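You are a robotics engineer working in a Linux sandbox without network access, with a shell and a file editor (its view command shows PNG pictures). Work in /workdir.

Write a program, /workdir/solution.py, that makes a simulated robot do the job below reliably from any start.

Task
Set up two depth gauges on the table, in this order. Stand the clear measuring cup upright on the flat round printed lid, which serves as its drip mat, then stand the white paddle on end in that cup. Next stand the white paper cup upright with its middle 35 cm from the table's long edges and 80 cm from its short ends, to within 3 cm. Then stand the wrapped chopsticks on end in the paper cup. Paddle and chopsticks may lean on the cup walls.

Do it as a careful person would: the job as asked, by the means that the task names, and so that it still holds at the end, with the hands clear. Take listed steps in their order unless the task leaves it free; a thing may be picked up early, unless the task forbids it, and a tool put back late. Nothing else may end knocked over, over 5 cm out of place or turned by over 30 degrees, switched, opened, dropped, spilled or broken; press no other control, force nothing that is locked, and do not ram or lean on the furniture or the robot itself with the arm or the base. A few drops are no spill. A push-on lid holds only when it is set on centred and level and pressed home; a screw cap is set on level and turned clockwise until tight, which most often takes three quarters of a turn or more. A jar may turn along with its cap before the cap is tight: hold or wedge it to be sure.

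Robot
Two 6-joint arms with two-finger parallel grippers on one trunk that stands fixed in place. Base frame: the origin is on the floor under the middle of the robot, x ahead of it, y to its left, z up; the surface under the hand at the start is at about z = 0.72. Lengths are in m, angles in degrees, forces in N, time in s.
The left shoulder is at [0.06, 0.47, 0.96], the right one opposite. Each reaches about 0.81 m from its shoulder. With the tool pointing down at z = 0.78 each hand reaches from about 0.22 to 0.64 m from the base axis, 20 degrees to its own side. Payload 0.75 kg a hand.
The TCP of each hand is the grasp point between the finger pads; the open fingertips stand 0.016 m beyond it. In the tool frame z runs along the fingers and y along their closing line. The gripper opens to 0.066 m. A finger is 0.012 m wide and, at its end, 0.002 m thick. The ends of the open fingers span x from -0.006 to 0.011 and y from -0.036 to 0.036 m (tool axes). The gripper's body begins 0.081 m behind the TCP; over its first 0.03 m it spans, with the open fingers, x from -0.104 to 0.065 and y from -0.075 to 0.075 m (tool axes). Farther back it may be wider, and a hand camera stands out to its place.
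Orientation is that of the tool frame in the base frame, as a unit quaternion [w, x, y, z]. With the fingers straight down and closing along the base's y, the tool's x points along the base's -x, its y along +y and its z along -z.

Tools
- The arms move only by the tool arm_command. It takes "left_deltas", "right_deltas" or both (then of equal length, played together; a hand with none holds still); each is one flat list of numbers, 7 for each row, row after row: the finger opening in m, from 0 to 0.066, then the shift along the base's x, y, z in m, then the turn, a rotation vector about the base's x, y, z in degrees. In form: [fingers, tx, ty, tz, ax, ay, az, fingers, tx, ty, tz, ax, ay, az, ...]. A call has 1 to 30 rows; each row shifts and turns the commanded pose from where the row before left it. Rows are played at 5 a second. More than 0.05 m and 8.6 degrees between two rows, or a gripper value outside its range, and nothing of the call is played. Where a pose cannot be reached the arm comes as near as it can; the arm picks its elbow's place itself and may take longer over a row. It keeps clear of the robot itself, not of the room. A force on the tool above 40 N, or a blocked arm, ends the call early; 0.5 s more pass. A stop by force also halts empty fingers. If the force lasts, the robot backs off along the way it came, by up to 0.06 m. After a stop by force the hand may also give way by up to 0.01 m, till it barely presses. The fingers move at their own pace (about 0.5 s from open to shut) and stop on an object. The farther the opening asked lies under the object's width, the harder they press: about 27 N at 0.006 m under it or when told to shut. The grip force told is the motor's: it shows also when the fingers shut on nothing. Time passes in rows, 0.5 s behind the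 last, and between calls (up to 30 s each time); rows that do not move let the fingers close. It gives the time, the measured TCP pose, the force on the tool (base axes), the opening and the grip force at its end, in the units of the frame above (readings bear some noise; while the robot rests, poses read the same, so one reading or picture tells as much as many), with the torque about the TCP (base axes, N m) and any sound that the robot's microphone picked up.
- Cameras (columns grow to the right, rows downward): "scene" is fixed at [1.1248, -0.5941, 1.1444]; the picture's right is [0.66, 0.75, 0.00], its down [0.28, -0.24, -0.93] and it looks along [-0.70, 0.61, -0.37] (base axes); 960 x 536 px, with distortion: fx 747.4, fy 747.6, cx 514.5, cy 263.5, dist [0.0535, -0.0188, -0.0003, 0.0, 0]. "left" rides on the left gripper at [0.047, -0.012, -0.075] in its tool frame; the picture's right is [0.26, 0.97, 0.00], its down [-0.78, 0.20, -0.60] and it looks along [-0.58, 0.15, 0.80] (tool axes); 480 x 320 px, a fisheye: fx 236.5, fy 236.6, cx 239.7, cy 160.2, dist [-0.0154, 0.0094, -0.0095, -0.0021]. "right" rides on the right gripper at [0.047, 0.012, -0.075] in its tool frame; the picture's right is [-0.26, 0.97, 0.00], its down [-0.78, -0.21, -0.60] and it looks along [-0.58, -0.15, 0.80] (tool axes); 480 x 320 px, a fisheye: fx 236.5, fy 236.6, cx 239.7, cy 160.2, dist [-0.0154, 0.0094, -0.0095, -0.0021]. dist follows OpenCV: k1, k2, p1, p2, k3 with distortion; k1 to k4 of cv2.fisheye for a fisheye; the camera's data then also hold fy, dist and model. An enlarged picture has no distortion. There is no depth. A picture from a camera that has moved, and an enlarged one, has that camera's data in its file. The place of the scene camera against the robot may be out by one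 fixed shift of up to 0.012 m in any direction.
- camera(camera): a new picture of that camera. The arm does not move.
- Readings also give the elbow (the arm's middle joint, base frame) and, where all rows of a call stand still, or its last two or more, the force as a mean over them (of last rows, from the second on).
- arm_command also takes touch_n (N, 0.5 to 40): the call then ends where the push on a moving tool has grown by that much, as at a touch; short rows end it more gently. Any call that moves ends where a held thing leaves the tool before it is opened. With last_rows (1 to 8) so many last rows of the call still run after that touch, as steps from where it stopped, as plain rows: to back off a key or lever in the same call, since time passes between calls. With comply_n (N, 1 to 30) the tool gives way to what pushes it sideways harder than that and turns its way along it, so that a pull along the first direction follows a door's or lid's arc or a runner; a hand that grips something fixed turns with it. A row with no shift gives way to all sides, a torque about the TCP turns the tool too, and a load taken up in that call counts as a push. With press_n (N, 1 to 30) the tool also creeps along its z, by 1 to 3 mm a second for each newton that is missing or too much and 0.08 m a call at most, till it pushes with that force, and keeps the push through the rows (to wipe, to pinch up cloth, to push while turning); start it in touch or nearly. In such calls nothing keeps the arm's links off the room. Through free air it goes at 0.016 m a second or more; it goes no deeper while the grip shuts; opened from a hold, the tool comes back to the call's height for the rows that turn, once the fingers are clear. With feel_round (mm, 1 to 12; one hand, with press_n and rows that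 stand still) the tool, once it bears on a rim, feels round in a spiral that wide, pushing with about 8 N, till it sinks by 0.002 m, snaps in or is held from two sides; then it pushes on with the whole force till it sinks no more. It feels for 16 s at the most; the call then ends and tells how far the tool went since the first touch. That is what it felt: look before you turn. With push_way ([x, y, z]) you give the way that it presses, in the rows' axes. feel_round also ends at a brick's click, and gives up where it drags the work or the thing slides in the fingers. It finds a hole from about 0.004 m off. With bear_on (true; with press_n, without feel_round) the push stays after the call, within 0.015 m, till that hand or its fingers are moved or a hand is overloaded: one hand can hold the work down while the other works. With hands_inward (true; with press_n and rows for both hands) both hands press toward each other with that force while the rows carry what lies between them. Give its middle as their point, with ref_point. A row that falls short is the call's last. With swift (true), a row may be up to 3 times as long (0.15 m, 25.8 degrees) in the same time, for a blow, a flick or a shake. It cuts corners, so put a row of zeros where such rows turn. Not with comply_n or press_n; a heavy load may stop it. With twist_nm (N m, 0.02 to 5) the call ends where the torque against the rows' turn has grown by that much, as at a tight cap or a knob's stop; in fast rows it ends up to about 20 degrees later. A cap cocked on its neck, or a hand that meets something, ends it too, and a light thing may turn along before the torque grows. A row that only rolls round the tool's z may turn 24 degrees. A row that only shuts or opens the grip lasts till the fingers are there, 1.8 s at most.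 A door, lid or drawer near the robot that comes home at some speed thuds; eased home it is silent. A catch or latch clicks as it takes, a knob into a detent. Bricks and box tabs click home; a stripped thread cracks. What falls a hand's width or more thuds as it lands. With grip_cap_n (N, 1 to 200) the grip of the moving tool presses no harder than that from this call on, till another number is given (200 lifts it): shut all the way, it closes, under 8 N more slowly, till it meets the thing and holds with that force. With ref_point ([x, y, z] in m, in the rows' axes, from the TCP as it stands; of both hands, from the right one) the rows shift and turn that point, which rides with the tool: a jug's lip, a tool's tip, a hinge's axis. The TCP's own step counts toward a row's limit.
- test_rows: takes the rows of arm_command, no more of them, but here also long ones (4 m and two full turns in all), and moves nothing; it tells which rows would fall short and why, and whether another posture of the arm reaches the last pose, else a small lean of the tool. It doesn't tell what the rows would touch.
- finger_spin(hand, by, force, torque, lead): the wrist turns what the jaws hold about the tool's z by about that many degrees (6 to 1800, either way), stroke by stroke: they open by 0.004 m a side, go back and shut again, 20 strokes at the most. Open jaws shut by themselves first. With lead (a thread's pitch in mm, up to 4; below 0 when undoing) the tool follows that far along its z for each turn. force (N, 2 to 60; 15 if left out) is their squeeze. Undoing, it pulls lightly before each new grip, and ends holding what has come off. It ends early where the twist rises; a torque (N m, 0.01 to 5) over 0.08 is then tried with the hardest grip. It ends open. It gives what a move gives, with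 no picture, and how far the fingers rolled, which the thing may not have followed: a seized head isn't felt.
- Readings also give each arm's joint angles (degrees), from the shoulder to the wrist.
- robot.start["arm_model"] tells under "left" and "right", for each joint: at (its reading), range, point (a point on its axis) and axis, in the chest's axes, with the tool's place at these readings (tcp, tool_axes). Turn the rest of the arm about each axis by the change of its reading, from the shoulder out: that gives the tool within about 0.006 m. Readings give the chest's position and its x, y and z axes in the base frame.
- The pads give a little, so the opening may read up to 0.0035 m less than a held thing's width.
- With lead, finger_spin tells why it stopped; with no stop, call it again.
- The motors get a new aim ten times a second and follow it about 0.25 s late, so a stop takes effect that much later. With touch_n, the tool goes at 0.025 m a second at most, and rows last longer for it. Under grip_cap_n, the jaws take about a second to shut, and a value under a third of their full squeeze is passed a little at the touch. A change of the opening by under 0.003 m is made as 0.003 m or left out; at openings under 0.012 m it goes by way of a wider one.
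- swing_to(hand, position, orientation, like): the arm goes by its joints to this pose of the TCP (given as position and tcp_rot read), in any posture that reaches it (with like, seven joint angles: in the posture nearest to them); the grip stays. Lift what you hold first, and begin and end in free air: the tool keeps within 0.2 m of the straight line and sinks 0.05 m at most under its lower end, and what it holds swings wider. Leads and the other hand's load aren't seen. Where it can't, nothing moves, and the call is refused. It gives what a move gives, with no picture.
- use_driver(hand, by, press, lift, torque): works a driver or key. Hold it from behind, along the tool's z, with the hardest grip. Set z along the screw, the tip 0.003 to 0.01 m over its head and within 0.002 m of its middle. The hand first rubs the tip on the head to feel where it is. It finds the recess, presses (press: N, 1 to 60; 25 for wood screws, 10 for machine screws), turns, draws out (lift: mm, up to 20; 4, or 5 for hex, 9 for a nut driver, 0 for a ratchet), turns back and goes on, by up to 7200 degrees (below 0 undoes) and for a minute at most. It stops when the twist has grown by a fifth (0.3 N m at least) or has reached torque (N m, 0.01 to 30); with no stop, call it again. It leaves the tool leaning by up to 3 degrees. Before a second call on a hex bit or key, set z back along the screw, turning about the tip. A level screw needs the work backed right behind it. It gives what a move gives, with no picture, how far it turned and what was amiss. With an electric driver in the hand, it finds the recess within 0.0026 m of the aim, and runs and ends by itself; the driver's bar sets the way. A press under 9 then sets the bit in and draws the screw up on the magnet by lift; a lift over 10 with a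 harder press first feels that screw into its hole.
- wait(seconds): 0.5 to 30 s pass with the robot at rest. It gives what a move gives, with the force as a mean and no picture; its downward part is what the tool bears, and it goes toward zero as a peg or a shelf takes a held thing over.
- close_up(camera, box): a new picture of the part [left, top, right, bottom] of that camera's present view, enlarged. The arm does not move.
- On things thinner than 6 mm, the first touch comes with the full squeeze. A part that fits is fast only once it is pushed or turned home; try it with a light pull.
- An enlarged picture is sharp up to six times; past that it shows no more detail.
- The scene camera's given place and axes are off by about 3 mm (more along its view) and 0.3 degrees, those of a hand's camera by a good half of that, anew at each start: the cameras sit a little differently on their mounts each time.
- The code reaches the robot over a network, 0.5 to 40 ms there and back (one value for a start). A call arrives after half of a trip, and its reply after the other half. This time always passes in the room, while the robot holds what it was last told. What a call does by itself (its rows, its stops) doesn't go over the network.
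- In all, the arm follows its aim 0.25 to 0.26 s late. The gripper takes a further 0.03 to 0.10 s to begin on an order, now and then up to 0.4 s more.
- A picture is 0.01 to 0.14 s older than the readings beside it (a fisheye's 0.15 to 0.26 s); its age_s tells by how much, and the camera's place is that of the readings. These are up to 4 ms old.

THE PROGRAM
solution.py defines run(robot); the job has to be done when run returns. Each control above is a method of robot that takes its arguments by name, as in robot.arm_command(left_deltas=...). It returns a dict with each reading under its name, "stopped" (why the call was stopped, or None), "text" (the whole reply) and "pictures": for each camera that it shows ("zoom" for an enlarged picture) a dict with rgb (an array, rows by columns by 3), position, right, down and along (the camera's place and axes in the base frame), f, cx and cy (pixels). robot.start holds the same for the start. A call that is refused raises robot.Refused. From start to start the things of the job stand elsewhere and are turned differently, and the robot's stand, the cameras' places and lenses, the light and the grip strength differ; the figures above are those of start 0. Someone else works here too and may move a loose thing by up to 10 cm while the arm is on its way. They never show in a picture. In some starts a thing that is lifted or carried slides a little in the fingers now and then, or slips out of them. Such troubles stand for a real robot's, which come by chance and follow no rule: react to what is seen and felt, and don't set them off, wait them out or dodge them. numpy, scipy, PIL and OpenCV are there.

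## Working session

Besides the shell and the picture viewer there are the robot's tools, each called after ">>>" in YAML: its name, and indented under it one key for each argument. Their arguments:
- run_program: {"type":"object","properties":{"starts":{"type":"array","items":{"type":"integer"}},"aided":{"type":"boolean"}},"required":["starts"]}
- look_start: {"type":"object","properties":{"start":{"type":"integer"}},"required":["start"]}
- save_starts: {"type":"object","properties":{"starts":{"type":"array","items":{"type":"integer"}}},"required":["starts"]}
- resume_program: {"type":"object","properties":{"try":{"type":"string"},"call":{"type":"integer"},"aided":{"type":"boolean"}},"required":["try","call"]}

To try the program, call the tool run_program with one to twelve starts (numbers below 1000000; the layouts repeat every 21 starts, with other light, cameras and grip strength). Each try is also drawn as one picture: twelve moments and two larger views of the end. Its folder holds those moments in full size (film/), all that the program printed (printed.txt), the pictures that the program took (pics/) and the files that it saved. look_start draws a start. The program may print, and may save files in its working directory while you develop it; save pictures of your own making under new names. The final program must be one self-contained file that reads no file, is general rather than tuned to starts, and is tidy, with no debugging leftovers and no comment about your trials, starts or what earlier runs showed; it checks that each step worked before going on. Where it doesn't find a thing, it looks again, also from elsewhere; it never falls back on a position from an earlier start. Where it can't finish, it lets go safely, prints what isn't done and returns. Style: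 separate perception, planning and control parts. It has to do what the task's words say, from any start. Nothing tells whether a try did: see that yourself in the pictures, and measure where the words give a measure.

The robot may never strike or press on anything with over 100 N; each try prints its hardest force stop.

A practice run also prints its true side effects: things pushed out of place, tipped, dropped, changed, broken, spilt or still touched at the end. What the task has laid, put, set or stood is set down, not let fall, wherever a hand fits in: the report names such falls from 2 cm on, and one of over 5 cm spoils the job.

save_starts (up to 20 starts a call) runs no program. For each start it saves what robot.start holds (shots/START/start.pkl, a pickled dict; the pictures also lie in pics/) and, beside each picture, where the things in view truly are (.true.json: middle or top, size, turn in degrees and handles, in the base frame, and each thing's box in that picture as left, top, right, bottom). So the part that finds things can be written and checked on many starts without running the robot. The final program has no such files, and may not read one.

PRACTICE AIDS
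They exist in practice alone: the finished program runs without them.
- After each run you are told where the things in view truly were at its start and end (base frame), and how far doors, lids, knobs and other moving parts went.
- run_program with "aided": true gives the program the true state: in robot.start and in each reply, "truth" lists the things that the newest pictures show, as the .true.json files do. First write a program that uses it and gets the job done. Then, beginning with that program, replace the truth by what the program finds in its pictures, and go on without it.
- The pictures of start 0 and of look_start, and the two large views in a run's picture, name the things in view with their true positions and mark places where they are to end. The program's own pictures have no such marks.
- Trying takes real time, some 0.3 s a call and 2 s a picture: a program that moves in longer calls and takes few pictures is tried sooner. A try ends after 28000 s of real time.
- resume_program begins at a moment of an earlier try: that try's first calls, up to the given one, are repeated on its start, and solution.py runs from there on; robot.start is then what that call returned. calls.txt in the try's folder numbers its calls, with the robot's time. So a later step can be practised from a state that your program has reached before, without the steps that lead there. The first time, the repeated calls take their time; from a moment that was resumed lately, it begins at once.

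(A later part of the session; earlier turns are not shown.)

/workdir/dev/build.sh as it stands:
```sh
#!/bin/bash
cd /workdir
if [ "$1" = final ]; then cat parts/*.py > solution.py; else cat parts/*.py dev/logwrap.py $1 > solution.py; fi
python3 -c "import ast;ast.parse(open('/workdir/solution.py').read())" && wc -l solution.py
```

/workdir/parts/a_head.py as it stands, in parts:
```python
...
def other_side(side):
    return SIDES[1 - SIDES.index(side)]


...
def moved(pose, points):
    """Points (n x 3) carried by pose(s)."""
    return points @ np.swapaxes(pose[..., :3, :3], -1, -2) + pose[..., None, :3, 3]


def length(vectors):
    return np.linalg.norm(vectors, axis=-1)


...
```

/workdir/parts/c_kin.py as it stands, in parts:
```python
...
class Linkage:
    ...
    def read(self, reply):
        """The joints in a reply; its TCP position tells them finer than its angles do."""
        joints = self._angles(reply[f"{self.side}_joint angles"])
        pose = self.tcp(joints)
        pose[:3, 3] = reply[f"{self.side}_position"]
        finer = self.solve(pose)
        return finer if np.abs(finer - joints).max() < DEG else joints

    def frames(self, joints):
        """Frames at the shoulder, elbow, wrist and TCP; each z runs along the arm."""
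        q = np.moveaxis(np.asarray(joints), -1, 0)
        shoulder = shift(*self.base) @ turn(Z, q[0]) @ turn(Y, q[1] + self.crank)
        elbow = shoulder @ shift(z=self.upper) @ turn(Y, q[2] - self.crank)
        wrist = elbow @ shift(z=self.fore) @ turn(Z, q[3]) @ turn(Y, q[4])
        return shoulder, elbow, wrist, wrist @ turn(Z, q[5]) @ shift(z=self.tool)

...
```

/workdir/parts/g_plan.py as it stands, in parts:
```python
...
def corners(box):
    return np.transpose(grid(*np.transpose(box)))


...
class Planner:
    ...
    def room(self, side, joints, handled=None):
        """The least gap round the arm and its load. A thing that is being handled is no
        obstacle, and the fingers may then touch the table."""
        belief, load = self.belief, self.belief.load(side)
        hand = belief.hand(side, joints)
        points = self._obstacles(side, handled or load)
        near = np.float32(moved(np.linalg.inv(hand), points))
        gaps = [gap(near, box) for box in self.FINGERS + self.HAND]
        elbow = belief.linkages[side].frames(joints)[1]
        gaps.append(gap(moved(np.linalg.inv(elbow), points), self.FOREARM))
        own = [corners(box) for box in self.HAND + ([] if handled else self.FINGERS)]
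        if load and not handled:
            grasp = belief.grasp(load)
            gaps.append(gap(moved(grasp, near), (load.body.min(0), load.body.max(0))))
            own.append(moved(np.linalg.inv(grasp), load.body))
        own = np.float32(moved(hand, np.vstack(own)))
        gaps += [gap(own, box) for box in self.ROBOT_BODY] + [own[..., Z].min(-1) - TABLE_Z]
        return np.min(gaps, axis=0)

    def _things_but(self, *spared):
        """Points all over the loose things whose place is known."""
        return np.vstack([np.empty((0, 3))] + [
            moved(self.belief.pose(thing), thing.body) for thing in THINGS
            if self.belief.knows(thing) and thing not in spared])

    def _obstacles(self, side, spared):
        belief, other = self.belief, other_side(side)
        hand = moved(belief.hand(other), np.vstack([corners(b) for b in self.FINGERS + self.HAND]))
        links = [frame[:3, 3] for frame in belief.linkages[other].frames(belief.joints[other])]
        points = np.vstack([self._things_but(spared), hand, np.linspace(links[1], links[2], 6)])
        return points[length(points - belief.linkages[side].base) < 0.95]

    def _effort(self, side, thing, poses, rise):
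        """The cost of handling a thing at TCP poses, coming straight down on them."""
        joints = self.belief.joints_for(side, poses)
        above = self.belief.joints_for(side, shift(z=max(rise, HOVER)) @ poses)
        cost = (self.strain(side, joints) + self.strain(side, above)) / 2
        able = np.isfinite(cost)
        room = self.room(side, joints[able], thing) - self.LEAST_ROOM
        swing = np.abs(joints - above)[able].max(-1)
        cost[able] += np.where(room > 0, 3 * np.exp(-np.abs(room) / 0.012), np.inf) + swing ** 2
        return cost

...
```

```bash
cd /workdir && cat > dev/ed.py <<'E'
def sub(path,a,b):
    import glob
    path=glob.glob('/workdir/parts/%s_*.py'%path)[0] if len(path)==1 else path
    s=open(path).read(); assert s.count(a)==1,(path,a,s.count(a)); open(path,'w').write(s.replace(a,b))
def cut(path,a,b,new):
    import glob
    path=glob.glob('/workdir/parts/%s_*.py'%path)[0] if len(path)==1 else path
    s=open(path).read(); assert s.count(a)==1,(path,a,s.count(a)); i=s.index(a); j=s.index(b,i+1) if b else len(s); open(path,'w').write(s[:i]+new+s[j:])
E
cd dev && python3 - <<'E'
from ed import *
sub('g','        points = self._obstacles(side, handled or load)\n','''        points = self._things_but(handled or load)
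        if not handled:
            points = np.vstack([points, self._arm_points(other_side(side))])
        points = points[length(points - belief.linkages[side].base) < 0.95]
''')
cut('g','    def _obstacles(','    def _effort(','''    def _arm_points(self, side):
        _, elbow, wrist, tcp = self.belief.linkages[side].frames(self.belief.joints[side])
        return np.vstack([np.linspace(elbow[:3, 3], wrist[:3, 3], 6)]
                         + [moved(tcp, corners(box)) for box in self.FINGERS + self.HAND])

''')
E
export OMP_NUM_THREADS=1; (python3 t_plan.py 0 11 > o1.txt & python3 t_plan.py 11 21 > o2.txt; wait); cat o1.txt o2.txt
```

```text
 0 | r mea 0.1 t4 | l padR 9.6/6.0 t15 | r pad 1.6 t20 | r pap 0.3 t7 | l cho 2.5 t0 | room 19 [52, 77, 127, 58, 166] T 161 cpu 8
 1 | r mea 2.2 t30 | l padR 6.1/5.3 t0 | r pad 2.0 t20 | r pap 0.1 t7 | l cho 1.6 t30 | room 25 [52, 86, 184, 38, 161] T 163 cpu 8
 2 | r mea 0.4 t4 | l padR inf/6.9 t15 | r pad 1.6 t20 | r pap 0.1 t7 | l cho 3.1 t20 | room 16 [61, 83, 127, 57, 192] T 158 cpu 8
 3 | r mea 0.9 t30 | l padR inf/5.3 t15 | r pad 1.7 t10 | r pap 0.3 t7 | l cho 2.4 t20 | room 28 [56, 83, 150, 68, 171] T 161 cpu 8
 4 | r mea 0.1 t4 | l padR 5.5/4.9 t0 | r pad 1.4 t20 | r pap 0.2 t7 | l cho 2.6 t20 | room 21 [59, 52, 127, 58, 223] T 162 cpu 9
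 5 | r mea 0.1 t4 | l padR inf/6.8 t15 | l pad 2.7 t20 | r pap 0.6 t16 | l cho 3.6 t20 | room 28 [52, 44, 245, 69, 192] T 161 cpu 9
 6 | r mea 0.1 t4 | l padR 9.1/5.0 t0 | r pad 1.9 t10 | r pap 0.3 t7 | l cho 2.8 t0 | room 26 [60, 86, 141, 62, 151] T 158 cpu 8
 7 | r mea 0.6 t16 | l pad 8.6/11.9 t31 sk25 | r pap 1.8 t31 | l cho 1.7 t20 | room 13 [60, 183, 84, 160] T 138 cpu 6
 8 | r mea 1.5 t30 | l padR inf/10.2 t30 sk24 | r pad 1.5 t20 | r pap 1.0 t31 | l cho 2.1 t0 | room 27 [53, 156, 250, 75, 184] T 166 cpu 7
 9 | r mea 0.9 t30 | r pad 5.3/5.5 t40 sk24 | r pap 0.2 t7 | l cho 2.3 t30 | room 26 [48, 197, 62, 191] T 125 cpu 6
10 | r mea 0.3 t4 | l padR inf/5.2 t15 | r pad 1.8 t30 | r pap 0.1 t7 | l cho 1.9 t20 | room 11 [59, 68, 127, 56, 265] T 157 cpu 7
11 | r mea 0.4 t16 | l padR inf/6.3 t15 | r pad 1.0 t20 | r pap 0.2 t7 | l cho 1.5 t30 | room 27 [58, 84, 146, 61, 258] T 164 cpu 8
12 | r mea 0.1 t4 | l pad 2.3 t10 | r pap 1.3 t31 | r cho 1.5 t30 | room 27 [59, 184, 79, 258] T 130 cpu 8
13 | r mea 1.5 t30 | l padR inf/9.1 t30 sk24 | r pad 1.4 t10 | r pap 0.2 t7 | l cho 1.1 t10 | room 19 [52, 69, 140, 64, 171] T 159 cpu 7
14 | r mea 0.1 t4 | l padR inf/5.1 t15 | r pad 1.4 t10 | r pap 0.3 t7 | r cho 1.1 t20 | room 17 [59, 61, 127, 91, 136] T 151 cpu 9
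15 | r mea 0.3 t4 | l pad 4.1/4.3 t20 | l pap 0.9 t31 | l cho 3.6 t30 | room 27 [52, 186, 52, 258] T 132 cpu 8
16 | r mea 0.3 t4 | l padR inf/5.4 t15 | r pad 1.4 t20 | r papR inf/2.7 t7 | l pap 0.1 t7 | l cho 1.0 t20 | room 20 [52, 85, 127, 67, 53, 171] T 181 cpu 16
17 | r mea 1.1 t30 | l padR inf/5.3 t15 | r pad 1.3 t10 | r pap 0.2 t7 | l cho 1.9 t20 | room 28 [70, 66, 183, 58, 191] T 162 cpu 8
18 | r mea 0.6 t16 | l padR inf/10.7 t31 sk25 | r pad 0.9 t10 | r pap 0.5 t16 | l cho 2.0 t10 | room 17 [49, 85, 127, 63, 151] T 158 cpu 6
19 | r mea 2.1 t45 | l padR inf/4.7 t15 | r pad 1.1 t20 | r pap 0.5 t16 | l cho 4.1/4.3 t10 sk12 | room 19 [68, 84, 140, 63, 136] T 163 cpu 7
20 | r mea 1.4 t30 | l padR inf/4.2 t0 | r pad 1.0 t20 | r pap 0.2 t7 | l cho 1.0 t20 | room 20 [52, 52, 144, 59, 171] T 159 cpu 7
```

```bash
cd /workdir && dev/build.sh
```

```text
1381 solution.py
```

>>> run_program:
  starts: [0,6]
  aided: true

```text
start 0: the program ran to its end; ended at 593 s after 384 calls; force stops 7, the hardest at 69 N; side effects: none; picture: runs/007_start0/film.png
truly, at the start (base frame, m): measuring cup middle [0.588, -0.372, 0.765], turned 52.0 degrees; moulded cup lid middle [0.499, -0.19, 0.722], turned -179.0 degrees; mixing paddle middle [0.605, 0.312, 0.724], turned -125.0 degrees; beaker top [0.588, -0.372, 0.724], turned 52.0 degrees; paper cup middle [0.27, -0.278, 0.773], turned 115.0 degrees; first drawing table top [0.5, -0.05, 0.72], turned -180.0 degrees; wrapped chopsticks middle [0.293, 0.104, 0.722], turned 164.0 degrees; line cup top [0.27, -0.278, 0.724], turned 115.0 degrees; soup spoon middle [0.487, -0.55, 0.726], turned 180.0 degrees
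truly, at the end (base frame, m): measuring cup middle [0.504, -0.195, 0.77], turned 83.0 degrees; moulded cup lid middle [0.498, -0.189, 0.722], turned -179.0 degrees; mixing paddle middle [0.531, -0.221, 0.824], turned 137.0 degrees; beaker top [0.504, -0.195, 0.729], turned 83.0 degrees; paper cup middle [0.502, -0.049, 0.773], turned -139.0 degrees; first drawing table top [0.5, -0.05, 0.72], turned -180.0 degrees; wrapped chopsticks middle [0.303, 0.121, 0.722], turned -121.0 degrees; line cup top [0.502, -0.049, 0.724], turned -139.0 degrees; soup spoon middle [0.487, -0.55, 0.726], turned 180.0 degrees
111 Setback: the left arm stopped: stopped in row 1 (left hand): the force on the tool passed its limit at 46 N (the readings are from after the stop); the commanded pose is now the measured one
320 Setback: the left arm stopped: stopped in row 1 (left hand): the force on the tool passed its limit at 52 N (the readings are from after the stop); the commanded pose is now the measured one
356 Setback: the left hand does not reach there
430 Setback: the left hand does not reach there
482 Setback: the left arm stopped: stopped in row 1 (left hand): the force on the tool passed its limit at 61 N (the readings are from after the stop); the commanded pose is now the measured one
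510 Setback: the left arm stopped: stopped in row 4 (left hand): the force on the tool passed its limit at 40 N (the readings are from after the stop); the commanded pose is now the measured one
534 Setback: the left arm stopped: stopped in row 1 (left hand): the force on the tool passed its limit at 60 N (the readings are from after the stop); the commanded pose is now the measured one
556 Setback: the left arm stopped: stopped in row 4 (left hand): the force on the tool passed its limit at 40 N (the readings are from after the stop); the commanded pose is now the measured one
582 Setback: the left arm stopped: stopped in row 1 (left hand): the force on the tool passed its limit at 69 N (the readings are from after the stop); the commanded pose is now the measured one
593 Not done: the chopsticks and the paper cup.

start 6: the program ran to its end; ended at 462 s after 289 calls; force stops 9, the hardest at 56 N; side effects: none; picture: runs/007_start6/film.png
truly, at the start (base frame, m): measuring cup middle [0.442, -0.348, 0.765], turned -21.0 degrees; moulded cup lid middle [0.536, -0.175, 0.722], turned -115.0 degrees; mixing paddle middle [0.577, 0.274, 0.724], turned -132.0 degrees; beaker top [0.442, -0.348, 0.724], turned -21.0 degrees; paper cup middle [0.259, -0.239, 0.773], turned 89.0 degrees; first drawing table top [0.5, -0.05, 0.72], turned -180.0 degrees; wrapped chopsticks middle [0.319, 0.211, 0.722], turned -61.0 degrees; line cup top [0.259, -0.239, 0.724], turned 89.0 degrees; soup spoon middle [0.464, -0.55, 0.726], turned 180.0 degrees
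truly, at the end (base frame, m): measuring cup middle [0.537, -0.176, 0.77], turned -19.0 degrees; moulded cup lid middle [0.537, -0.175, 0.722], turned -115.0 degrees; mixing paddle middle [0.565, -0.2, 0.824], turned 139.0 degrees; beaker top [0.537, -0.176, 0.729], turned -19.0 degrees; paper cup middle [0.499, -0.047, 0.773], turned -9.0 degrees; first drawing table top [0.5, -0.05, 0.72], turned -180.0 degrees; wrapped chopsticks middle [0.319, 0.211, 0.722], turned -61.0 degrees; line cup top [0.499, -0.047, 0.724], turned -9.0 degrees; soup spoon middle [0.464, -0.55, 0.726], turned 180.0 degrees
108 Setback: the left arm stopped: stopped in row 1 (left hand): the force on the tool passed its limit at 49 N (the readings are from after the stop); the commanded pose is now the measured one
301 Setback: the left arm stopped: stopped in row 4 (left hand): the force on the tool passed its limit at 40 N (the readings are from after the stop); the commanded pose is now the measured one
322 Setback: the left arm stopped: stopped in row 4 (left hand): the force on the tool passed its limit at 40 N (the readings are from after the stop); the commanded pose is now the measured one
341 Setback: the left arm stopped: stopped in row 5 (left hand): the force on the tool passed its limit at 40 N (the readings are from after the stop); the commanded pose is now the measured one
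362 Setback: the left arm stopped: stopped in row 4 (left hand): the force on the tool passed its limit at 44 N (the readings are from after the stop); the commanded pose is now the measured one
385 Setback: the left arm stopped: stopped in row 4 (left hand): the force on the tool passed its limit at 47 N (the readings are from after the stop); the commanded pose is now the measured one
408 Setback: the left arm stopped: stopped in row 4 (left hand): the force on the tool passed its limit at 44 N (the readings are from after the stop); the commanded pose is now the measured one
430 Setback: the left arm stopped: stopped in row 3 (left hand): the force on the tool passed its limit at 56 N (the readings are from after the stop); the commanded pose is now the measured one
452 Setback: the left arm stopped: stopped in row 4 (left hand): the force on the tool passed its limit at 40 N (the readings are from after the stop); the commanded pose is now the measured one
462 Not done: the chopsticks and the paper cup.
```

View /workdir/runs/007_start0/film.png

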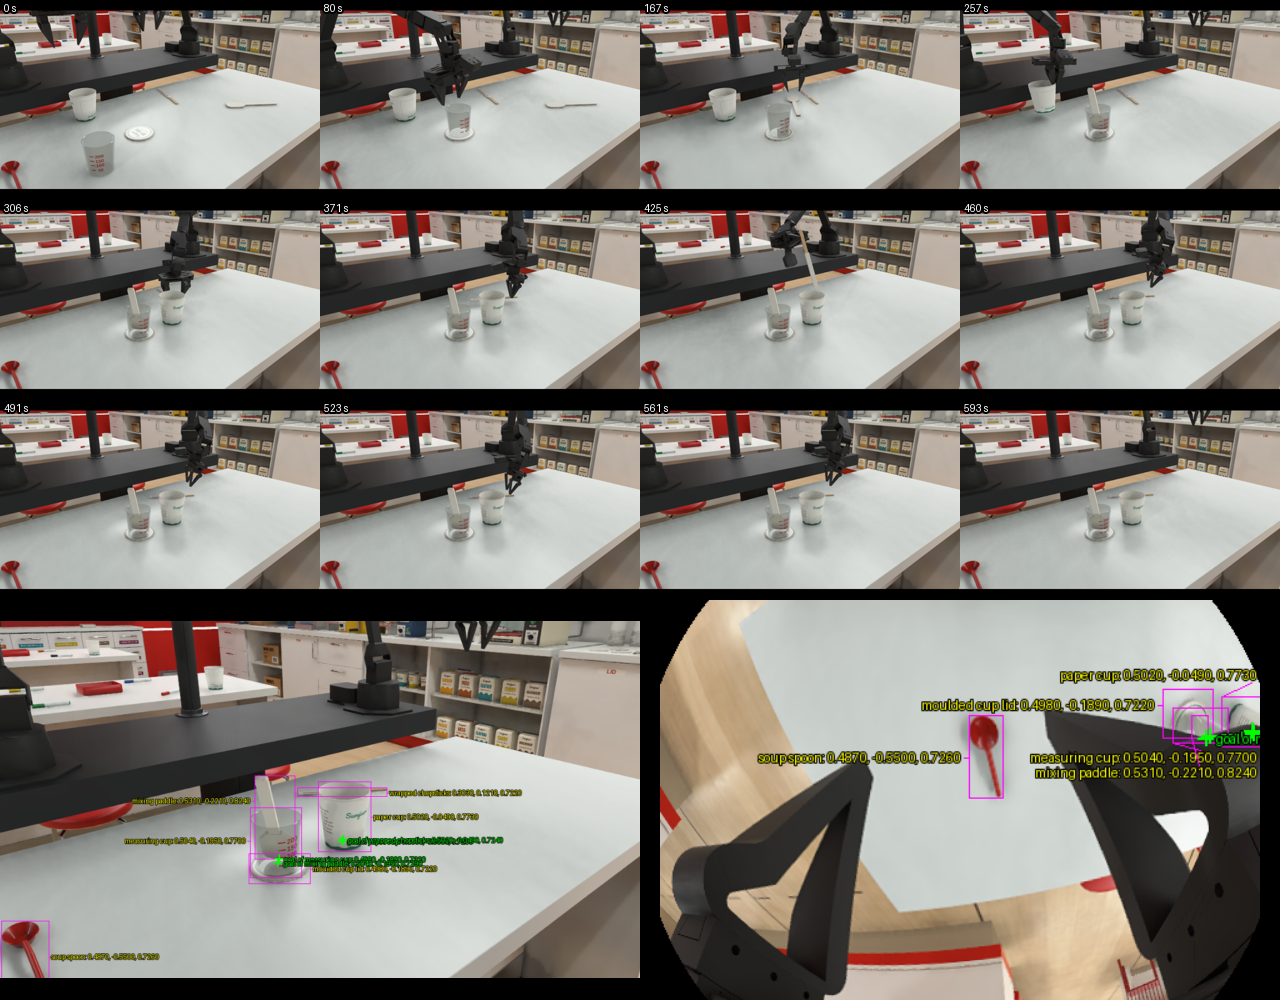

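```bash
cd /workdir && head -150 runs/007_start0/trace.txt | cut -c1-170
```

```text
   5.8 #1  move l to [0.420 0.620 0.980] q [23 7 95 -1 78 -16] off [-1.8 0.4 4.0] 1.1deg F [16 6 3] w 0.0659
   5.8 #2    fit0 lw table  seen 0.33 sup 0.98 sur 0 tint 0.00 [-4 -62 8 -1 0 -1] OK at [0.520 -0.054 0.720] err [20.3 -4.4 0.0] tilt 0.0/None sd [43 19]
   9.6 #3  move r to [0.420 -0.620 0.980] q [-23 8 96 0 76 17] off [-1.3 -2.1 -4.1] 0.4deg F [-14 6 -3] w 0.0659
   9.6 #4    fit1 rw table  seen 0.33 sup 0.98 sur 4 tint 0.00 [-30 -20 -43 -5 -2 2] OK at [0.513 -0.047 0.720] err [12.8 3.0 0.0] tilt 0.0/None sd [24 10]
  14.1 #5  move l to [0.360 0.400 1.000] q [-12 -7 109 -3 79 39] off [0.2 0.8 2.5] 1.6deg F [14 -2 2] w 0.0659
  14.1 #6    fit2 lw table  seen 0.54 sup 0.99 sur 2 tint 0.00 [-15 -10 4 -1 -1 -1] OK at [0.500 -0.051 0.720] err [-0.3 -0.9 0.0] tilt 0.0/None sd [11 7]
  18.6 #7  move r to [0.360 -0.400 1.000] q [14 -10 113 -2 74 -39] off [0.6 2.8 3.1] 1.0deg F [15 2 4] w 0.0659
  18.6 #8    fit3 rw table  seen 0.32 sup 1.00 sur 1 tint 0.00 [1 -2 -4 -1 -0 0] OK at [0.501 -0.049 0.720] err [1.3 0.5 0.0] tilt 0.0/None sd [6 6]
  21.9 #9  move l to [0.330 0.550 1.030] q [16 -14 111 -0 82 17] off [1.5 -0.1 0.8] 1.2deg F [12 3 2] w 0.0659
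  21.9 #10    fit4 lw table  seen 0.40 sup 0.95 sur 0 tint 0.00 [1 -2 3 -0 -0 0] OK at [0.501 -0.050 0.720] err [1.5 0.5 0.0] tilt 0.0/None sd [6 6]
  25.3 #11  move r to [0.330 -0.550 1.030] q [-16 -16 113 -4 80 -17] off [-0.4 0.6 0.7] 0.9deg F [11 -2 -0] w 0.0659
  25.3 #12    fit5 rw table  seen 0.35 sup 0.98 sur 1 tint 0.00 [1 1 -1 -0 -0 0] OK at [0.502 -0.049 0.720] err [2.2 0.9 0.0] tilt 0.0/None sd [6 5]
  25.3 #12 DO_STEP
  25.3 #12 LOCATE
  25.3 #14    fit6 sz paper  seen 1.00 sup 0.79 sur 8 tint 1.00 [10 -1 9 -0 0 0] OK at [0.281 -0.282 0.773] err [11.3 -3.9 -0.3] tilt 0.0/0
  25.3 #15    fit7 sz measur seen 1.00 sup 0.95 sur 1 tint 1.00 [4 1 3 -0 -0 -0] OK at [0.597 -0.375 0.766] err [9.1 -3.0 0.6] tilt 0.0/0
  25.3 #16    fit8 sz lid    seen 1.00 sup 1.00 sur 2 tint 0.54 [-7 -0 -4 0 -1 -0] OK at [0.504 -0.192 0.722] err [5.1 -2.5 0.0] tilt 0.0/0
  25.3 #17    fit9 sz paddle seen 1.00 sup 0.93 sur 1 tint 1.00 [-0 -4 -2 0 -1 2] OK at [0.607 0.311 0.724] yaw -125 elev 0.0 err [2.4 -1.5 -0.5] tilt 0.0/0
  25.3 #18    fit10 sz chopst seen 1.00 sup 0.76 sur 0 tint 1.00 [-5 2 -1 0 -0 1] OK at [0.297 0.103 0.722] yaw 165 elev 0.0 err [3.9 -0.9 0.5] tilt 0.0/0
  25.3 #18 SEARCH scene ['paper cup', 'measuring cup', 'lid', 'paddle', 'chopsticks'] missing [] 8.5s
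  25.3 #18 PLAN right measuring cup -> lid  hold [0.010 -0.036 0.082] z [0.01 0.08 -1.00] skew [-0 0 -0] 0.2s
  25.3 #18 PICK
  36.4 #19  move l to [0.330 0.550 1.030] q [16 -14 112 -2 82 19] off [1.3 -1.5 -0.6] 0.2deg F [12 2 4] w 0.0659
  40.5 #20  move r to [0.591 -0.409 0.863] q [6 39 71 1 66 10] off [-1.9 1.0 -6.2] 0.4deg F [-14 -2 3] w 0.0659
  40.5 #21    fit11 rw table  seen 0.18 sup 0.59 sur 1 tint 0.00 [-2 0 -3 0 0 0]
  40.5 #21    fit12 rw measur seen 0.84 sup 0.83 sur 2 tint 1.00 [-13 0 3 -0 1 -0] OK at [0.590 -0.369 0.766] err [1.6 2.6 1.1] tilt 0.0/0
  40.5 #22    fit13 sw paper  seen 0.20 sup 0.91 sur 1 tint 0.88 [-6 -1 0 0 0 -0]
  40.5 #22    fit14 sw lid    seen 1.00 sup 0.94 sur 0 tint 0.58 [-2 -0 0 0 0 -0] OK at [0.497 -0.187 0.722] err [-2.0 2.7 0.4] tilt 0.0/0
  40.5 #22    fit15 sw paddle seen 1.00 sup 0.95 sur 0 tint 0.33 [-0 -1 -1 0 -0 -0] OK at [0.601 0.314 0.723] yaw -125 elev 0.0 err [-3.9 2.1 -0.6] tilt 0.0/0
  40.5 #22    fit16 sw chopst seen 1.00 sup 0.92 sur 0 tint 1.00 [-0 1 -0 0 0 -1] OK at [0.291 0.106 0.722] yaw 165 elev 0.0 err [-2.4 1.7 0.4] tilt 0.0/0
  40.5 #22    fit17 sw measur seen 1.00 sup 0.96 sur 0 tint 0.88 [-0 -0 0 -0 0 -0] OK at [0.590 -0.369 0.766] err [1.7 2.6 1.1] tilt 0.0/0
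  44.1 #23  move r to [0.585 -0.406 0.838] q [6 39 74 1 63 11] off [-1.1 -1.1 -0.5] 0.6deg F [3 0 5] w 0.0659
  45.4 #24  move r to [0.585 -0.406 0.838] q [6 39 74 1 63 10] off [-1.0 0.3 -3.3] 0.5deg F [-0 -0 6] w 0.0659
  45.4 #25    fit18 rw table  seen 0.11 sup 0.82 sur 1 tint 0.00 [-5 2 -0 0 0 0] OK at [0.502 -0.047 0.720] err [1.8 2.8 0.0] tilt 0.0/None sd [5 5]
  45.4 #25    fit19 rw measur seen 0.90 sup 0.90 sur 0 tint 1.00 [0 -1 -0 -0 -0 -0] OK at [0.590 -0.371 0.766] err [1.9 1.0 1.4] tilt 0.0/0
  45.4 #26    fit20 sw paper  seen 0.22 sup 0.92 sur 1 tint 0.88 [-6 -0 -0 0 -0 0]
  45.4 #26    fit21 sw lid    seen 1.00 sup 0.96 sur 0 tint 0.62 [-1 0 0 0 0 -0] OK at [0.497 -0.189 0.723] err [-2.2 1.3 0.7] tilt 0.0/0
  45.4 #26    fit22 sw paddle seen 1.00 sup 0.95 sur 0 tint 0.00 [-0 -0 -0 0 -0 -0] OK at [0.600 0.313 0.723] yaw -125 elev 0.0 err [-4.6 1.0 -0.6] tilt 0.0/0
  45.4 #26    fit23 sw chopst seen 1.00 sup 0.91 sur 0 tint 0.92 [1 0 0 0 -0 -0] OK at [0.290 0.104 0.722] yaw 165 elev 0.0 err [-2.7 -0.1 0.3] tilt 0.0/0
  45.4 #26    fit24 sw measur seen 1.00 sup 0.93 sur 0 tint 1.00 [-0 -0 0 0 -0 0] OK at [0.590 -0.371 0.766] err [1.8 0.9 1.4] tilt 0.0/0
  48.9 #27  fingers r 0.028 -> 0.0282 0.0
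  50.9 #28  move r to [0.585 -0.408 0.803] q [6 42 76 1 59 10] off [-2.2 -0.7 1.4] 0.2deg F [4 0 6] w 0.0282
  52.2 #29  move r to [0.585 -0.408 0.803] q [6 42 75 1 58 10] off [0.8 -1.4 -1.5] 0.4deg F [-16 -2 4] w 0.0282
  53.7 #30  move r to [0.585 -0.408 0.803] q [6 42 75 1 59 10] off [1.0 -0.5 -0.2] 0.2deg F [16 1 -5] w 0.0282
  55.1 #31  fingers r 0 -> 0.0022 27.0
  56.8 #32  move r to [0.586 -0.407 0.833] q [6 40 74 1 63 11] off [-3.4 -1.7 -6.7] 0.9deg F [1 -1 -10] w 0.0022
  56.8 #33    fit25 rw table  seen 0.15 sup 0.91 sur 0 tint 0.00 [-1 1 0 0 0 -0] OK at [0.501 -0.046 0.720] err [1.0 3.7 0.0] tilt 0.0/None sd [5 5]
  56.8 #33    fit26 rw measur seen 0.71 sup 0.99 sur 2 tint 1.00 [-5 2 -2 2 -2 9] OK at [0.581 -0.371 0.787] err [4.3 3.5 -2.8] tilt 1.9/2
  56.8 #34    fit27 sw paper  seen 0.33 sup 0.78 sur 0 tint 0.62 [-4 1 -0 0 -0 0] OK at [0.273 -0.277 0.773] err [2.9 1.1 0.2] tilt 0.0/0
  56.8 #34    fit28 sw lid    seen 1.00 sup 0.94 sur 0 tint 0.67 [-0 0 0 0 0 -0] OK at [0.497 -0.189 0.723] err [-1.8 1.0 0.8] tilt 0.0/0
  56.8 #34    fit29 sw paddle seen 1.00 sup 0.96 sur 0 tint 0.00 [-0 -0 -0 0 -0 -0] OK at [0.601 0.313 0.723] yaw -125 elev 0.0 err [-4.3 0.8 -0.7] tilt 0.0/0
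  56.8 #34    fit30 sw chopst seen 1.00 sup 0.92 sur 0 tint 0.92 [1 -0 0 0 -0 0] OK at [0.291 0.104 0.722] yaw 165 elev 0.0 err [-2.4 -0.3 0.3] tilt 0.0/0
  56.8 #34    fit31 sw measur seen 0.94 sup 0.87 sur 2 tint 0.88 [-6 -2 2 0 3 5] LOOSE OK at [0.577 -0.371 0.789] err [0.2 2.8 -0.8] tilt 2.0/2
  56.8 #34 PLACE
  62.2 #35  move r to [0.515 -0.222 0.839] q [29 37 77 -1 62 14] off [1.6 -3.6 -0.5] 0.6deg F [8 4 2] w 0.0019
  62.2 #36    fit32 rw table  seen 0.15 sup 0.91 sur 1 tint 0.00 [-2 -0 -1 -0 0 -0] OK at [0.501 -0.046 0.720] err [0.7 3.7 0.0] tilt 0.0/None sd [4 5]
  62.2 #36    fit33 rw measur seen 0.72 sup 0.96 sur 1 tint 1.00 [-1 -1 -2 0 2 -2] OK at [0.499 -0.192 0.799] err [1.4 3.0 -1.6] tilt 1.6/3
  62.2 #36    fit34 rw lid    seen 0.23 sup 0.96 sur 1 tint 0.54 [4 5 0 -0 0 -0]
  62.2 #37    fit35 rz lid    seen 0.31 sup 0.78 sur 0 tint 0.50 [4 2 0 -0 0 -0] OK at [0.501 -0.188 0.723] err [1.5 2.2 1.2] tilt 0.0/0
  62.2 #38    fit36 sw paper  seen 1.00 sup 0.93 sur 0 tint 1.00 [-0 -0 0 0 0 -0] OK at [0.276 -0.275 0.773] err [5.5 3.2 0.1] tilt 0.0/0
  62.2 #38    fit37 sw paddle seen 1.00 sup 0.95 sur 0 tint 0.75 [-0 -0 -0 0 -0 -0] OK at [0.604 0.314 0.723] yaw -125 elev 0.0 err [-0.7 2.2 -0.9] tilt 0.0/0
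  62.2 #38    fit38 sw chopst seen 1.00 sup 0.93 sur 0 tint 1.00 [-0 0 -0 0 0 -1] OK at [0.294 0.106 0.722] yaw 164 elev 0.0 err [0.7 1.8 0.2] tilt 0.0/0
  62.2 #38    fit39 sw measur seen 0.77 sup 0.82 sur 1 tint 1.00 [-1 -3 0 -1 1 2] OK at [0.498 -0.192 0.800] err [0.5 3.2 -1.3] tilt 2.0/3
  62.2 #38    fit40 sw lid    seen 0.83 sup 0.90 sur 0 tint 0.38 [-0 0 0 0 0 0] OK at [0.501 -0.188 0.723] err [2.0 2.1 1.5] tilt 0.0/0
  66.0 #39  move r to [0.517 -0.221 0.827] q [29 37 79 -1 57 14] off [0.0 1.4 2.9] 0.6deg F [5 3 4] w 0.0019
  67.3 #40  move r to [0.517 -0.221 0.827] q [29 37 79 -1 57 13] off [-0.4 0.1 2.0] 0.2deg F [1 1 2] w 0.0019
  67.3 #41    fit41 rw table  seen 0.16 sup 0.92 sur 0 tint 0.00 [-0 -0 -0 -0 0 -0] OK at [0.500 -0.046 0.720] err [0.3 4.4 0.0] tilt 0.0/None sd [4 4]
  67.3 #41    fit42 rw measur seen 0.65 sup 0.92 sur 1 tint 1.00 [-0 0 -0 1 0 2] OK at [0.501 -0.187 0.789] err [0.8 3.5 -2.3] tilt 0.5/1
  67.3 #41    fit43 rw lid    seen 0.21 sup 1.00 sur 0 tint 0.42 [-0 2 0 -0 0 -0]
  67.3 #42    fit44 rz lid    seen 0.36 sup 0.93 sur 1 tint 0.67 [1 2 -1 0 -0 -0] OK at [0.502 -0.187 0.723] err [2.8 3.1 1.4] tilt 0.0/0
  67.3 #43    fit45 sw paper  seen 1.00 sup 0.94 sur 0 tint 1.00 [-0 0 0 0 0 0] OK at [0.276 -0.273 0.773] err [6.3 4.6 0.1] tilt 0.0/0
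  67.3 #43    fit46 sw paddle seen 1.00 sup 0.96 sur 0 tint 0.58 [-0 0 0 0 0 -0] OK at [0.606 0.315 0.723] yaw -125 elev 0.0 err [0.8 3.3 -0.9] tilt 0.0/0
  67.3 #43    fit47 sw chopst seen 1.00 sup 0.90 sur 0 tint 1.00 [1 0 0 0 -0 -0] OK at [0.295 0.107 0.722] yaw 164 elev 0.0 err [2.0 3.0 0.1] tilt 0.0/0
  67.3 #43    fit48 sw measur seen 0.77 sup 0.88 sur 2 tint 1.00 [2 -3 0 -2 1 -2] OK at [0.502 -0.188 0.789] err [1.6 2.6 -1.6] tilt 0.6/1
  67.3 #43    fit49 sw lid    seen 0.76 sup 0.92 sur 0 tint 0.38 [-1 0 -0 0 0 0] OK at [0.502 -0.188 0.724] err [3.4 2.5 1.7] tilt 0.0/0
  71.8 #44  move r to [0.519 -0.221 0.812] q [30 39 80 -1 55 12] off [-0.2 -0.4 1.7] 0.5deg F [2 1 5] w 0.0019
  73.1 #45  move r to [0.519 -0.221 0.812] q [29 39 80 -1 55 13] off [-0.0 0.0 -0.8] 0.5deg F [-15 -9 2] w 0.0019
  74.4 #46  fingers r 0.028 -> 0.0278 0.1
  77.0 #47  move r to [0.519 -0.220 0.871] q [29 35 76 -2 63 13] off [1.1 -0.6 -6.5] 0.8deg F [1 1 -9] w 0.0278
  78.3 #48  fingers r 0.066 -> 0.0659 0.1
  78.3 #49    fit50 rw table  seen 0.12 sup 0.72 sur 0 tint 0.00 [-0 -0 -0 -0 0 0] OK at [0.499 -0.046 0.720] err [-1.1 4.3 0.0] tilt 0.0/None sd [4 4]
  78.3 #49    fit51 rw lid    seen 0.19 sup 0.91 sur 0 tint 0.25 [0 1 -0 0 0 -0]
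  78.3 #49    fit52 rw measur seen 0.88 sup 0.87 sur 3 tint 1.00 [2 -0 -2 0 1 0] OK at [0.505 -0.187 0.770] err [3.7 4.6 0.3] tilt 1.3/0
  78.3 #50    fit53 sw paper  seen 1.00 sup 0.94 sur 0 tint 1.00 [-0 0 0 0 0 0] OK at [0.276 -0.274 0.773] err [5.7 4.5 0.2] tilt 0.0/0
  78.3 #50    fit54 sw lid    seen 0.73 sup 0.92 sur 0 tint 0.17 [0 0 -0 0 0 0] OK at [0.502 -0.187 0.724] err [2.9 2.6 1.8] tilt 0.0/0
  78.3 #50    fit55 sw paddle seen 1.00 sup 0.96 sur 0 tint 1.00 [0 -0 -0 0 -0 0] OK at [0.605 0.315 0.723] yaw -125 elev 0.0 err [0.1 3.4 -0.9] tilt 0.0/0
  78.3 #50    fit56 sw chopst seen 1.00 sup 0.92 sur 0 tint 1.00 [-0 0 -0 0 0 -0] OK at [0.294 0.107 0.722] yaw 164 elev 0.0 err [1.1 3.3 0.0] tilt 0.0/0
  78.3 #50    fit57 sw measur seen 1.00 sup 0.94 sur 2 tint 1.00 [1 -4 1 -0 -0 -0] OK at [0.505 -0.189 0.770] err [3.6 3.1 0.3] tilt 0.9/0
  78.3 #50 LOCATE
  78.3 #51    fit58 sw paper  seen 1.00 sup 0.94 sur 0 tint 1.00 [-0 0 0 0 0 0] OK at [0.275 -0.273 0.773] err [5.4 5.5 0.2] tilt 0.0/0
  78.3 #51    fit59 sw measur seen 1.00 sup 0.93 sur 1 tint 1.00 [1 -2 1 -0 -0 -0] OK at [0.505 -0.189 0.770] err [3.9 2.6 0.5] tilt 0.8/0
  78.3 #51    fit60 sw lid    seen 0.71 sup 0.91 sur 0 tint 0.21 [0 -0 -0 0 0 0] OK at [0.502 -0.187 0.724] err [2.6 3.3 2.0] tilt 0.0/0
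  78.3 #51    fit61 sw paddle seen 1.00 sup 0.95 sur 0 tint 1.00 [-0 -0 -0 0 -0 -0] OK at [0.604 0.316 0.723] yaw -125 elev 0.0 err [-0.7 4.5 -1.0] tilt 0.0/0
  78.3 #51    fit62 sw chopst seen 1.00 sup 0.93 sur 0 tint 1.00 [1 0 0 0 -0 -0] OK at [0.294 0.108 0.722] yaw 164 elev 0.0 err [0.6 4.0 0.0] tilt 0.0/0
  78.3 #51 DO_STEP
  78.3 #51 LOCATE
  78.3 #52    fit63 sw paper  seen 1.00 sup 0.93 sur 0 tint 1.00 [-0 0 0 0 0 0] OK at [0.275 -0.272 0.773] err [5.1 5.6 0.2] tilt 0.0/0
  78.3 #52    fit64 sw measur seen 1.00 sup 0.94 sur 0 tint 1.00 [1 -1 0 -0 -0 -0] OK at [0.505 -0.190 0.771] err [4.0 2.4 0.6] tilt 0.8/0
  78.3 #52    fit65 sw lid    seen 0.71 sup 0.94 sur 0 tint 0.21 [0 -0 -0 -0 0 0] OK at [0.501 -0.187 0.724] err [2.5 3.3 2.0] tilt 0.0/0
  78.3 #52    fit66 sw paddle seen 1.00 sup 0.95 sur 0 tint 0.92 [-0 -0 -0 -0 -0 -0] OK at [0.604 0.317 0.723] yaw -125 elev 0.0 err [-1.0 4.6 -1.1] tilt 0.0/0
  78.3 #52    fit67 sw chopst seen 1.00 sup 0.93 sur 0 tint 0.92 [0 0 -0 0 -0 -0] OK at [0.293 0.108 0.722] yaw 164 elev 0.0 err [0.4 4.0 0.0] tilt 0.0/0
  78.3 #52 PLAN left paddle -> table  hold [0.014 -0.000 0.017] z [0.15 0.21 -0.97] skew [0 0 0] 0.1s
  78.3 #52 PICK
  87.4 #53  move r to [0.330 -0.549 1.029] q [-16 -18 112 -3 82 -18] off [2.4 2.7 14.6] 1.7deg F [12 -3 2] w 0.0659
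  91.9 #54  move l to [0.596 0.305 0.796] q [-23 53 61 15 65 -82] off [-5.7 2.2 -12.3] 2.1deg F [-20 9 4] w 0.0659
  91.9 #55    fit68 lw table  seen 0.22 sup 0.70 sur 0 tint 0.00 [2 -0 1 0 0 0]
  91.9 #55    fit69 lw paddle seen 0.75 sup 0.97 sur 1 tint 1.00 [-7 -5 1 -0 0 1] OK at [0.604 0.318 0.723] yaw -125 elev 0.0 err [-1.2 6.3 -1.2] tilt 0.0/0
  91.9 #56    fit70 sw paper  seen 1.00 sup 0.95 sur 0 tint 1.00 [0 -0 0 0 0 -0] OK at [0.275 -0.271 0.773] err [5.3 6.7 0.2] tilt 0.0/0
  91.9 #56    fit71 sw measur seen 1.00 sup 0.92 sur 1 tint 1.00 [1 -1 0 -0 -0 -0] OK at [0.506 -0.189 0.771] err [4.6 3.3 0.9] tilt 0.7/0
  91.9 #56    fit72 sw lid    seen 0.71 sup 0.92 sur 0 tint 0.00 [0 1 -0 0 -0 0] OK at [0.502 -0.185 0.724] err [2.8 4.5 2.0] tilt 0.0/0
  91.9 #56    fit73 sw chopst seen 1.00 sup 0.91 sur 0 tint 1.00 [-6 0 -0 0 0 -0] OK at [0.294 0.109 0.722] yaw 164 elev 0.0 err [0.6 5.3 -0.1] tilt 0.0/0
  91.9 #56    fit74 sw paddle seen 1.00 sup 0.93 sur 0 tint 1.00 [-0 -0 -0 0 -0 -0] OK at [0.604 0.318 0.723] yaw -125 elev 0.0 err [-1.4 6.4 -1.3] tilt 0.0/0
  95.8 #57  move l to [0.596 0.307 0.756] q [-22 55 61 15 61 -83] off [-0.4 -0.0 1.0] 0.4deg F [4 -2 5] w 0.0659
  95.8 #58    fit75 lw table  seen 0.19 sup 0.79 sur 0 tint 0.00 [-1 -0 1 -0 0 0] OK at [0.501 -0.047 0.720] err [1.4 3.1 0.0] tilt 0.0/None sd [4 4]
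  95.8 #58    fit76 lw paddle seen 0.75 sup 0.97 sur 0 tint 1.00 [-1 -1 -0 -0 0 0] OK at [0.604 0.318 0.723] yaw -125 elev 0.0 err [-1.2 6.4 -1.2] tilt 0.0/0
  95.8 #59    fit77 sw paper  seen 1.00 sup 0.94 sur 0 tint 1.00 [-0 0 0 0 0 -0] OK at [0.275 -0.271 0.773] err [5.2 6.9 0.2] tilt 0.0/0
  95.8 #59    fit78 sw measur seen 1.00 sup 0.95 sur 0 tint 1.00 [1 -1 0 -0 -0 -0] OK at [0.506 -0.189 0.771] err [4.8 3.2 1.0] tilt 0.7/0
  95.8 #59    fit79 sw lid    seen 0.71 sup 0.93 sur 0 tint 0.00 [0 -0 -0 -0 0 0] OK at [0.502 -0.185 0.724] err [2.8 4.6 2.0] tilt 0.0/0
  95.8 #59    fit80 sw chopst seen 1.00 sup 0.91 sur 0 tint 1.00 [-5 0 -0 0 0 -0] OK at [0.294 0.110 0.722] yaw 164 elev 0.0 err [0.7 5.5 -0.2] tilt 0.0/0
  95.8 #59    fit81 sw paddle seen 0.99 sup 0.90 sur 0 tint 0.92 [-0 -0 -0 -0 -0 -0] OK at [0.604 0.319 0.723] yaw -125 elev 0.0 err [-1.4 6.5 -1.3] tilt 0.0/0
  99.3 #60  fingers l 0.044 -> 0.0442 0.0
 100.8 #61  move l to [0.596 0.307 0.739] q [-22 57 61 15 59 -82] off [-0.1 -0.1 2.0] 0.7deg F [-22 9 6] w 0.0438
 102.1 #62  move l to [0.596 0.307 0.739] q [-22 57 61 15 60 -83] off [-0.3 -0.2 2.0] 0.2deg F [-20 8 6] w 0.0442
 103.5 #63  move l to [0.596 0.307 0.739] q [-22 57 61 15 60 -83] off [-0.0 -0.3 1.9] 0.2deg F [-5 1 9] w 0.0432
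 104.8 #64  move l to [0.596 0.307 0.738] q [-22 57 61 16 59 -83] off [0.2 -0.4 2.8] 0.3deg F [-7 1 15] w 0.0432
 106.1 #65  move l to [0.596 0.307 0.737] q [-22 57 61 15 59 -83] off [1.2 -1.1 3.2] 0.4deg F [-18 5 18] w 0.0451
 107.5 #66  move l to [0.596 0.307 0.738] q [-22 57 60 15 59 -83] off [1.5 -1.0 2.9] 0.2deg F [-23 8 20] w 0.0454
 108.8 #67  move l to [0.596 0.307 0.738] q [-22 57 60 15 59 -83] off [1.7 -1.0 2.9] 0.3deg F [6 -6 22] w 0.0458
 110.1 #68  move l to [0.596 0.307 0.737] q [-22 57 61 16 59 -83] off [1.4 -0.9 3.2] 0.6deg F [8 -7 23] w 0.0454
 110.9 #69 !!! stopped in row 1 (left hand): the force on the tool passed its limit at 46 N (the readings are from after the stop); the commanded pose is now the measured
 110.9 #69 PRINT Setback: the left arm stopped: stopped in row 1 (left hand): the force on the tool passed its limit at 46 N (the readings are from after the stop); the c
 110.9 #69 FREE_HANDS
 112.0 #70  fingers l 0.03 -> 0.0298 0.2
 114.6 #71  move l to [0.597 0.306 0.801] q [-22 52 60 14 66 -81] off [-3.5 0.3 -8.2] 1.6deg F [-2 1 -8] w 0.0301
 115.9 #72  fingers l 0.066 -> 0.0659 0.0
 115.9 #72 LOCATE
 115.9 #73    fit82 sw paper  seen 1.00 sup 0.94 sur 0 tint 1.00 [-0 -0 0 0 0 -0] OK at [0.275 -0.271 0.773] err [5.2 6.9 0.3] tilt 0.0/0
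 115.9 #73    fit83 sw measur seen 1.00 sup 0.95 sur 0 tint 1.00 [1 -1 0 -0 -0 -0] OK at [0.506 -0.189 0.771] err [5.0 3.1 1.1] tilt 0.7/0
 115.9 #73    fit84 sw lid    seen 0.71 sup 0.92 sur 0 tint 0.00 [0 -0 -0 -0 0 0] OK at [0.502 -0.185 0.724] err [2.7 4.6 2.1] tilt 0.0/0
 115.9 #73    fit85 sw paddle seen 1.00 sup 0.95 sur 0 tint 1.00 [-0 -1 -0 -0 -0 0] OK at [0.604 0.319 0.723] yaw -125 elev 0.0 err [-1.5 6.7 -1.3] tilt 0.0/0
 115.9 #73    fit86 sw chopst seen 1.00 sup 0.91 sur 0 tint 1.00 [-5 0 -0 0 0 -0] OK at [0.294 0.110 0.722] yaw 164 elev 0.0 err [0.8 5.6 -0.3] tilt 0.0/0
 115.9 #73 PLAN left paddle -> table  hold [0.014 -0.000 0.017] z [0.15 0.21 -0.97] skew [0 0 0] 0.1s
 115.9 #73 PICK
 118.8 #74  move r to [0.330 -0.550 1.030] q [-16 -16 114 -3 80 -17] off [4.3 0.3 -4.4] 0.9deg F [-0 1 6] w 0.0659
 120.4 #75  move l to [0.595 0.307 0.796] q [-22 52 61 15 65 -82] off [0.1 0.1 -1.2] 0.5deg F [24 -10 -6] w 0.0659
 120.4 #76    fit87 lw table  seen 0.27 sup 0.78 sur 0 tint 0.00 [0 -0 1 -0 0 0] OK at [0.501 -0.047 0.720] err [1.4 3.2 0.0] tilt 0.0/None sd [3 4]
 120.4 #76    fit88 lw paddle seen 0.72 sup 0.98 sur 0 tint 1.00 [0 -0 -0 -0 0 0] OK at [0.603 0.319 0.723] yaw -125 elev 0.0 err [-1.6 6.7 -1.3] tilt 0.0/0
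 120.4 #77    fit89 sw paper  seen 1.00 sup 0.95 sur 0 tint 1.00 [0 -0 0 0 0 -0] OK at [0.275 -0.271 0.773] err [5.1 6.8 0.3] tilt 0.0/0
 120.4 #77    fit90 sw measur seen 1.00 sup 0.93 sur 0 tint 1.00 [0 -1 0 -0 -0 -0] OK at [0.506 -0.189 0.771] err [5.1 2.9 1.3] tilt 0.6/0
 120.4 #77    fit91 sw lid    seen 0.70 sup 0.92 sur 0 tint 0.00 [-0 -0 -0 -0 0 0] OK at [0.502 -0.185 0.724] err [2.6 4.5 2.1] tilt 0.0/0
```

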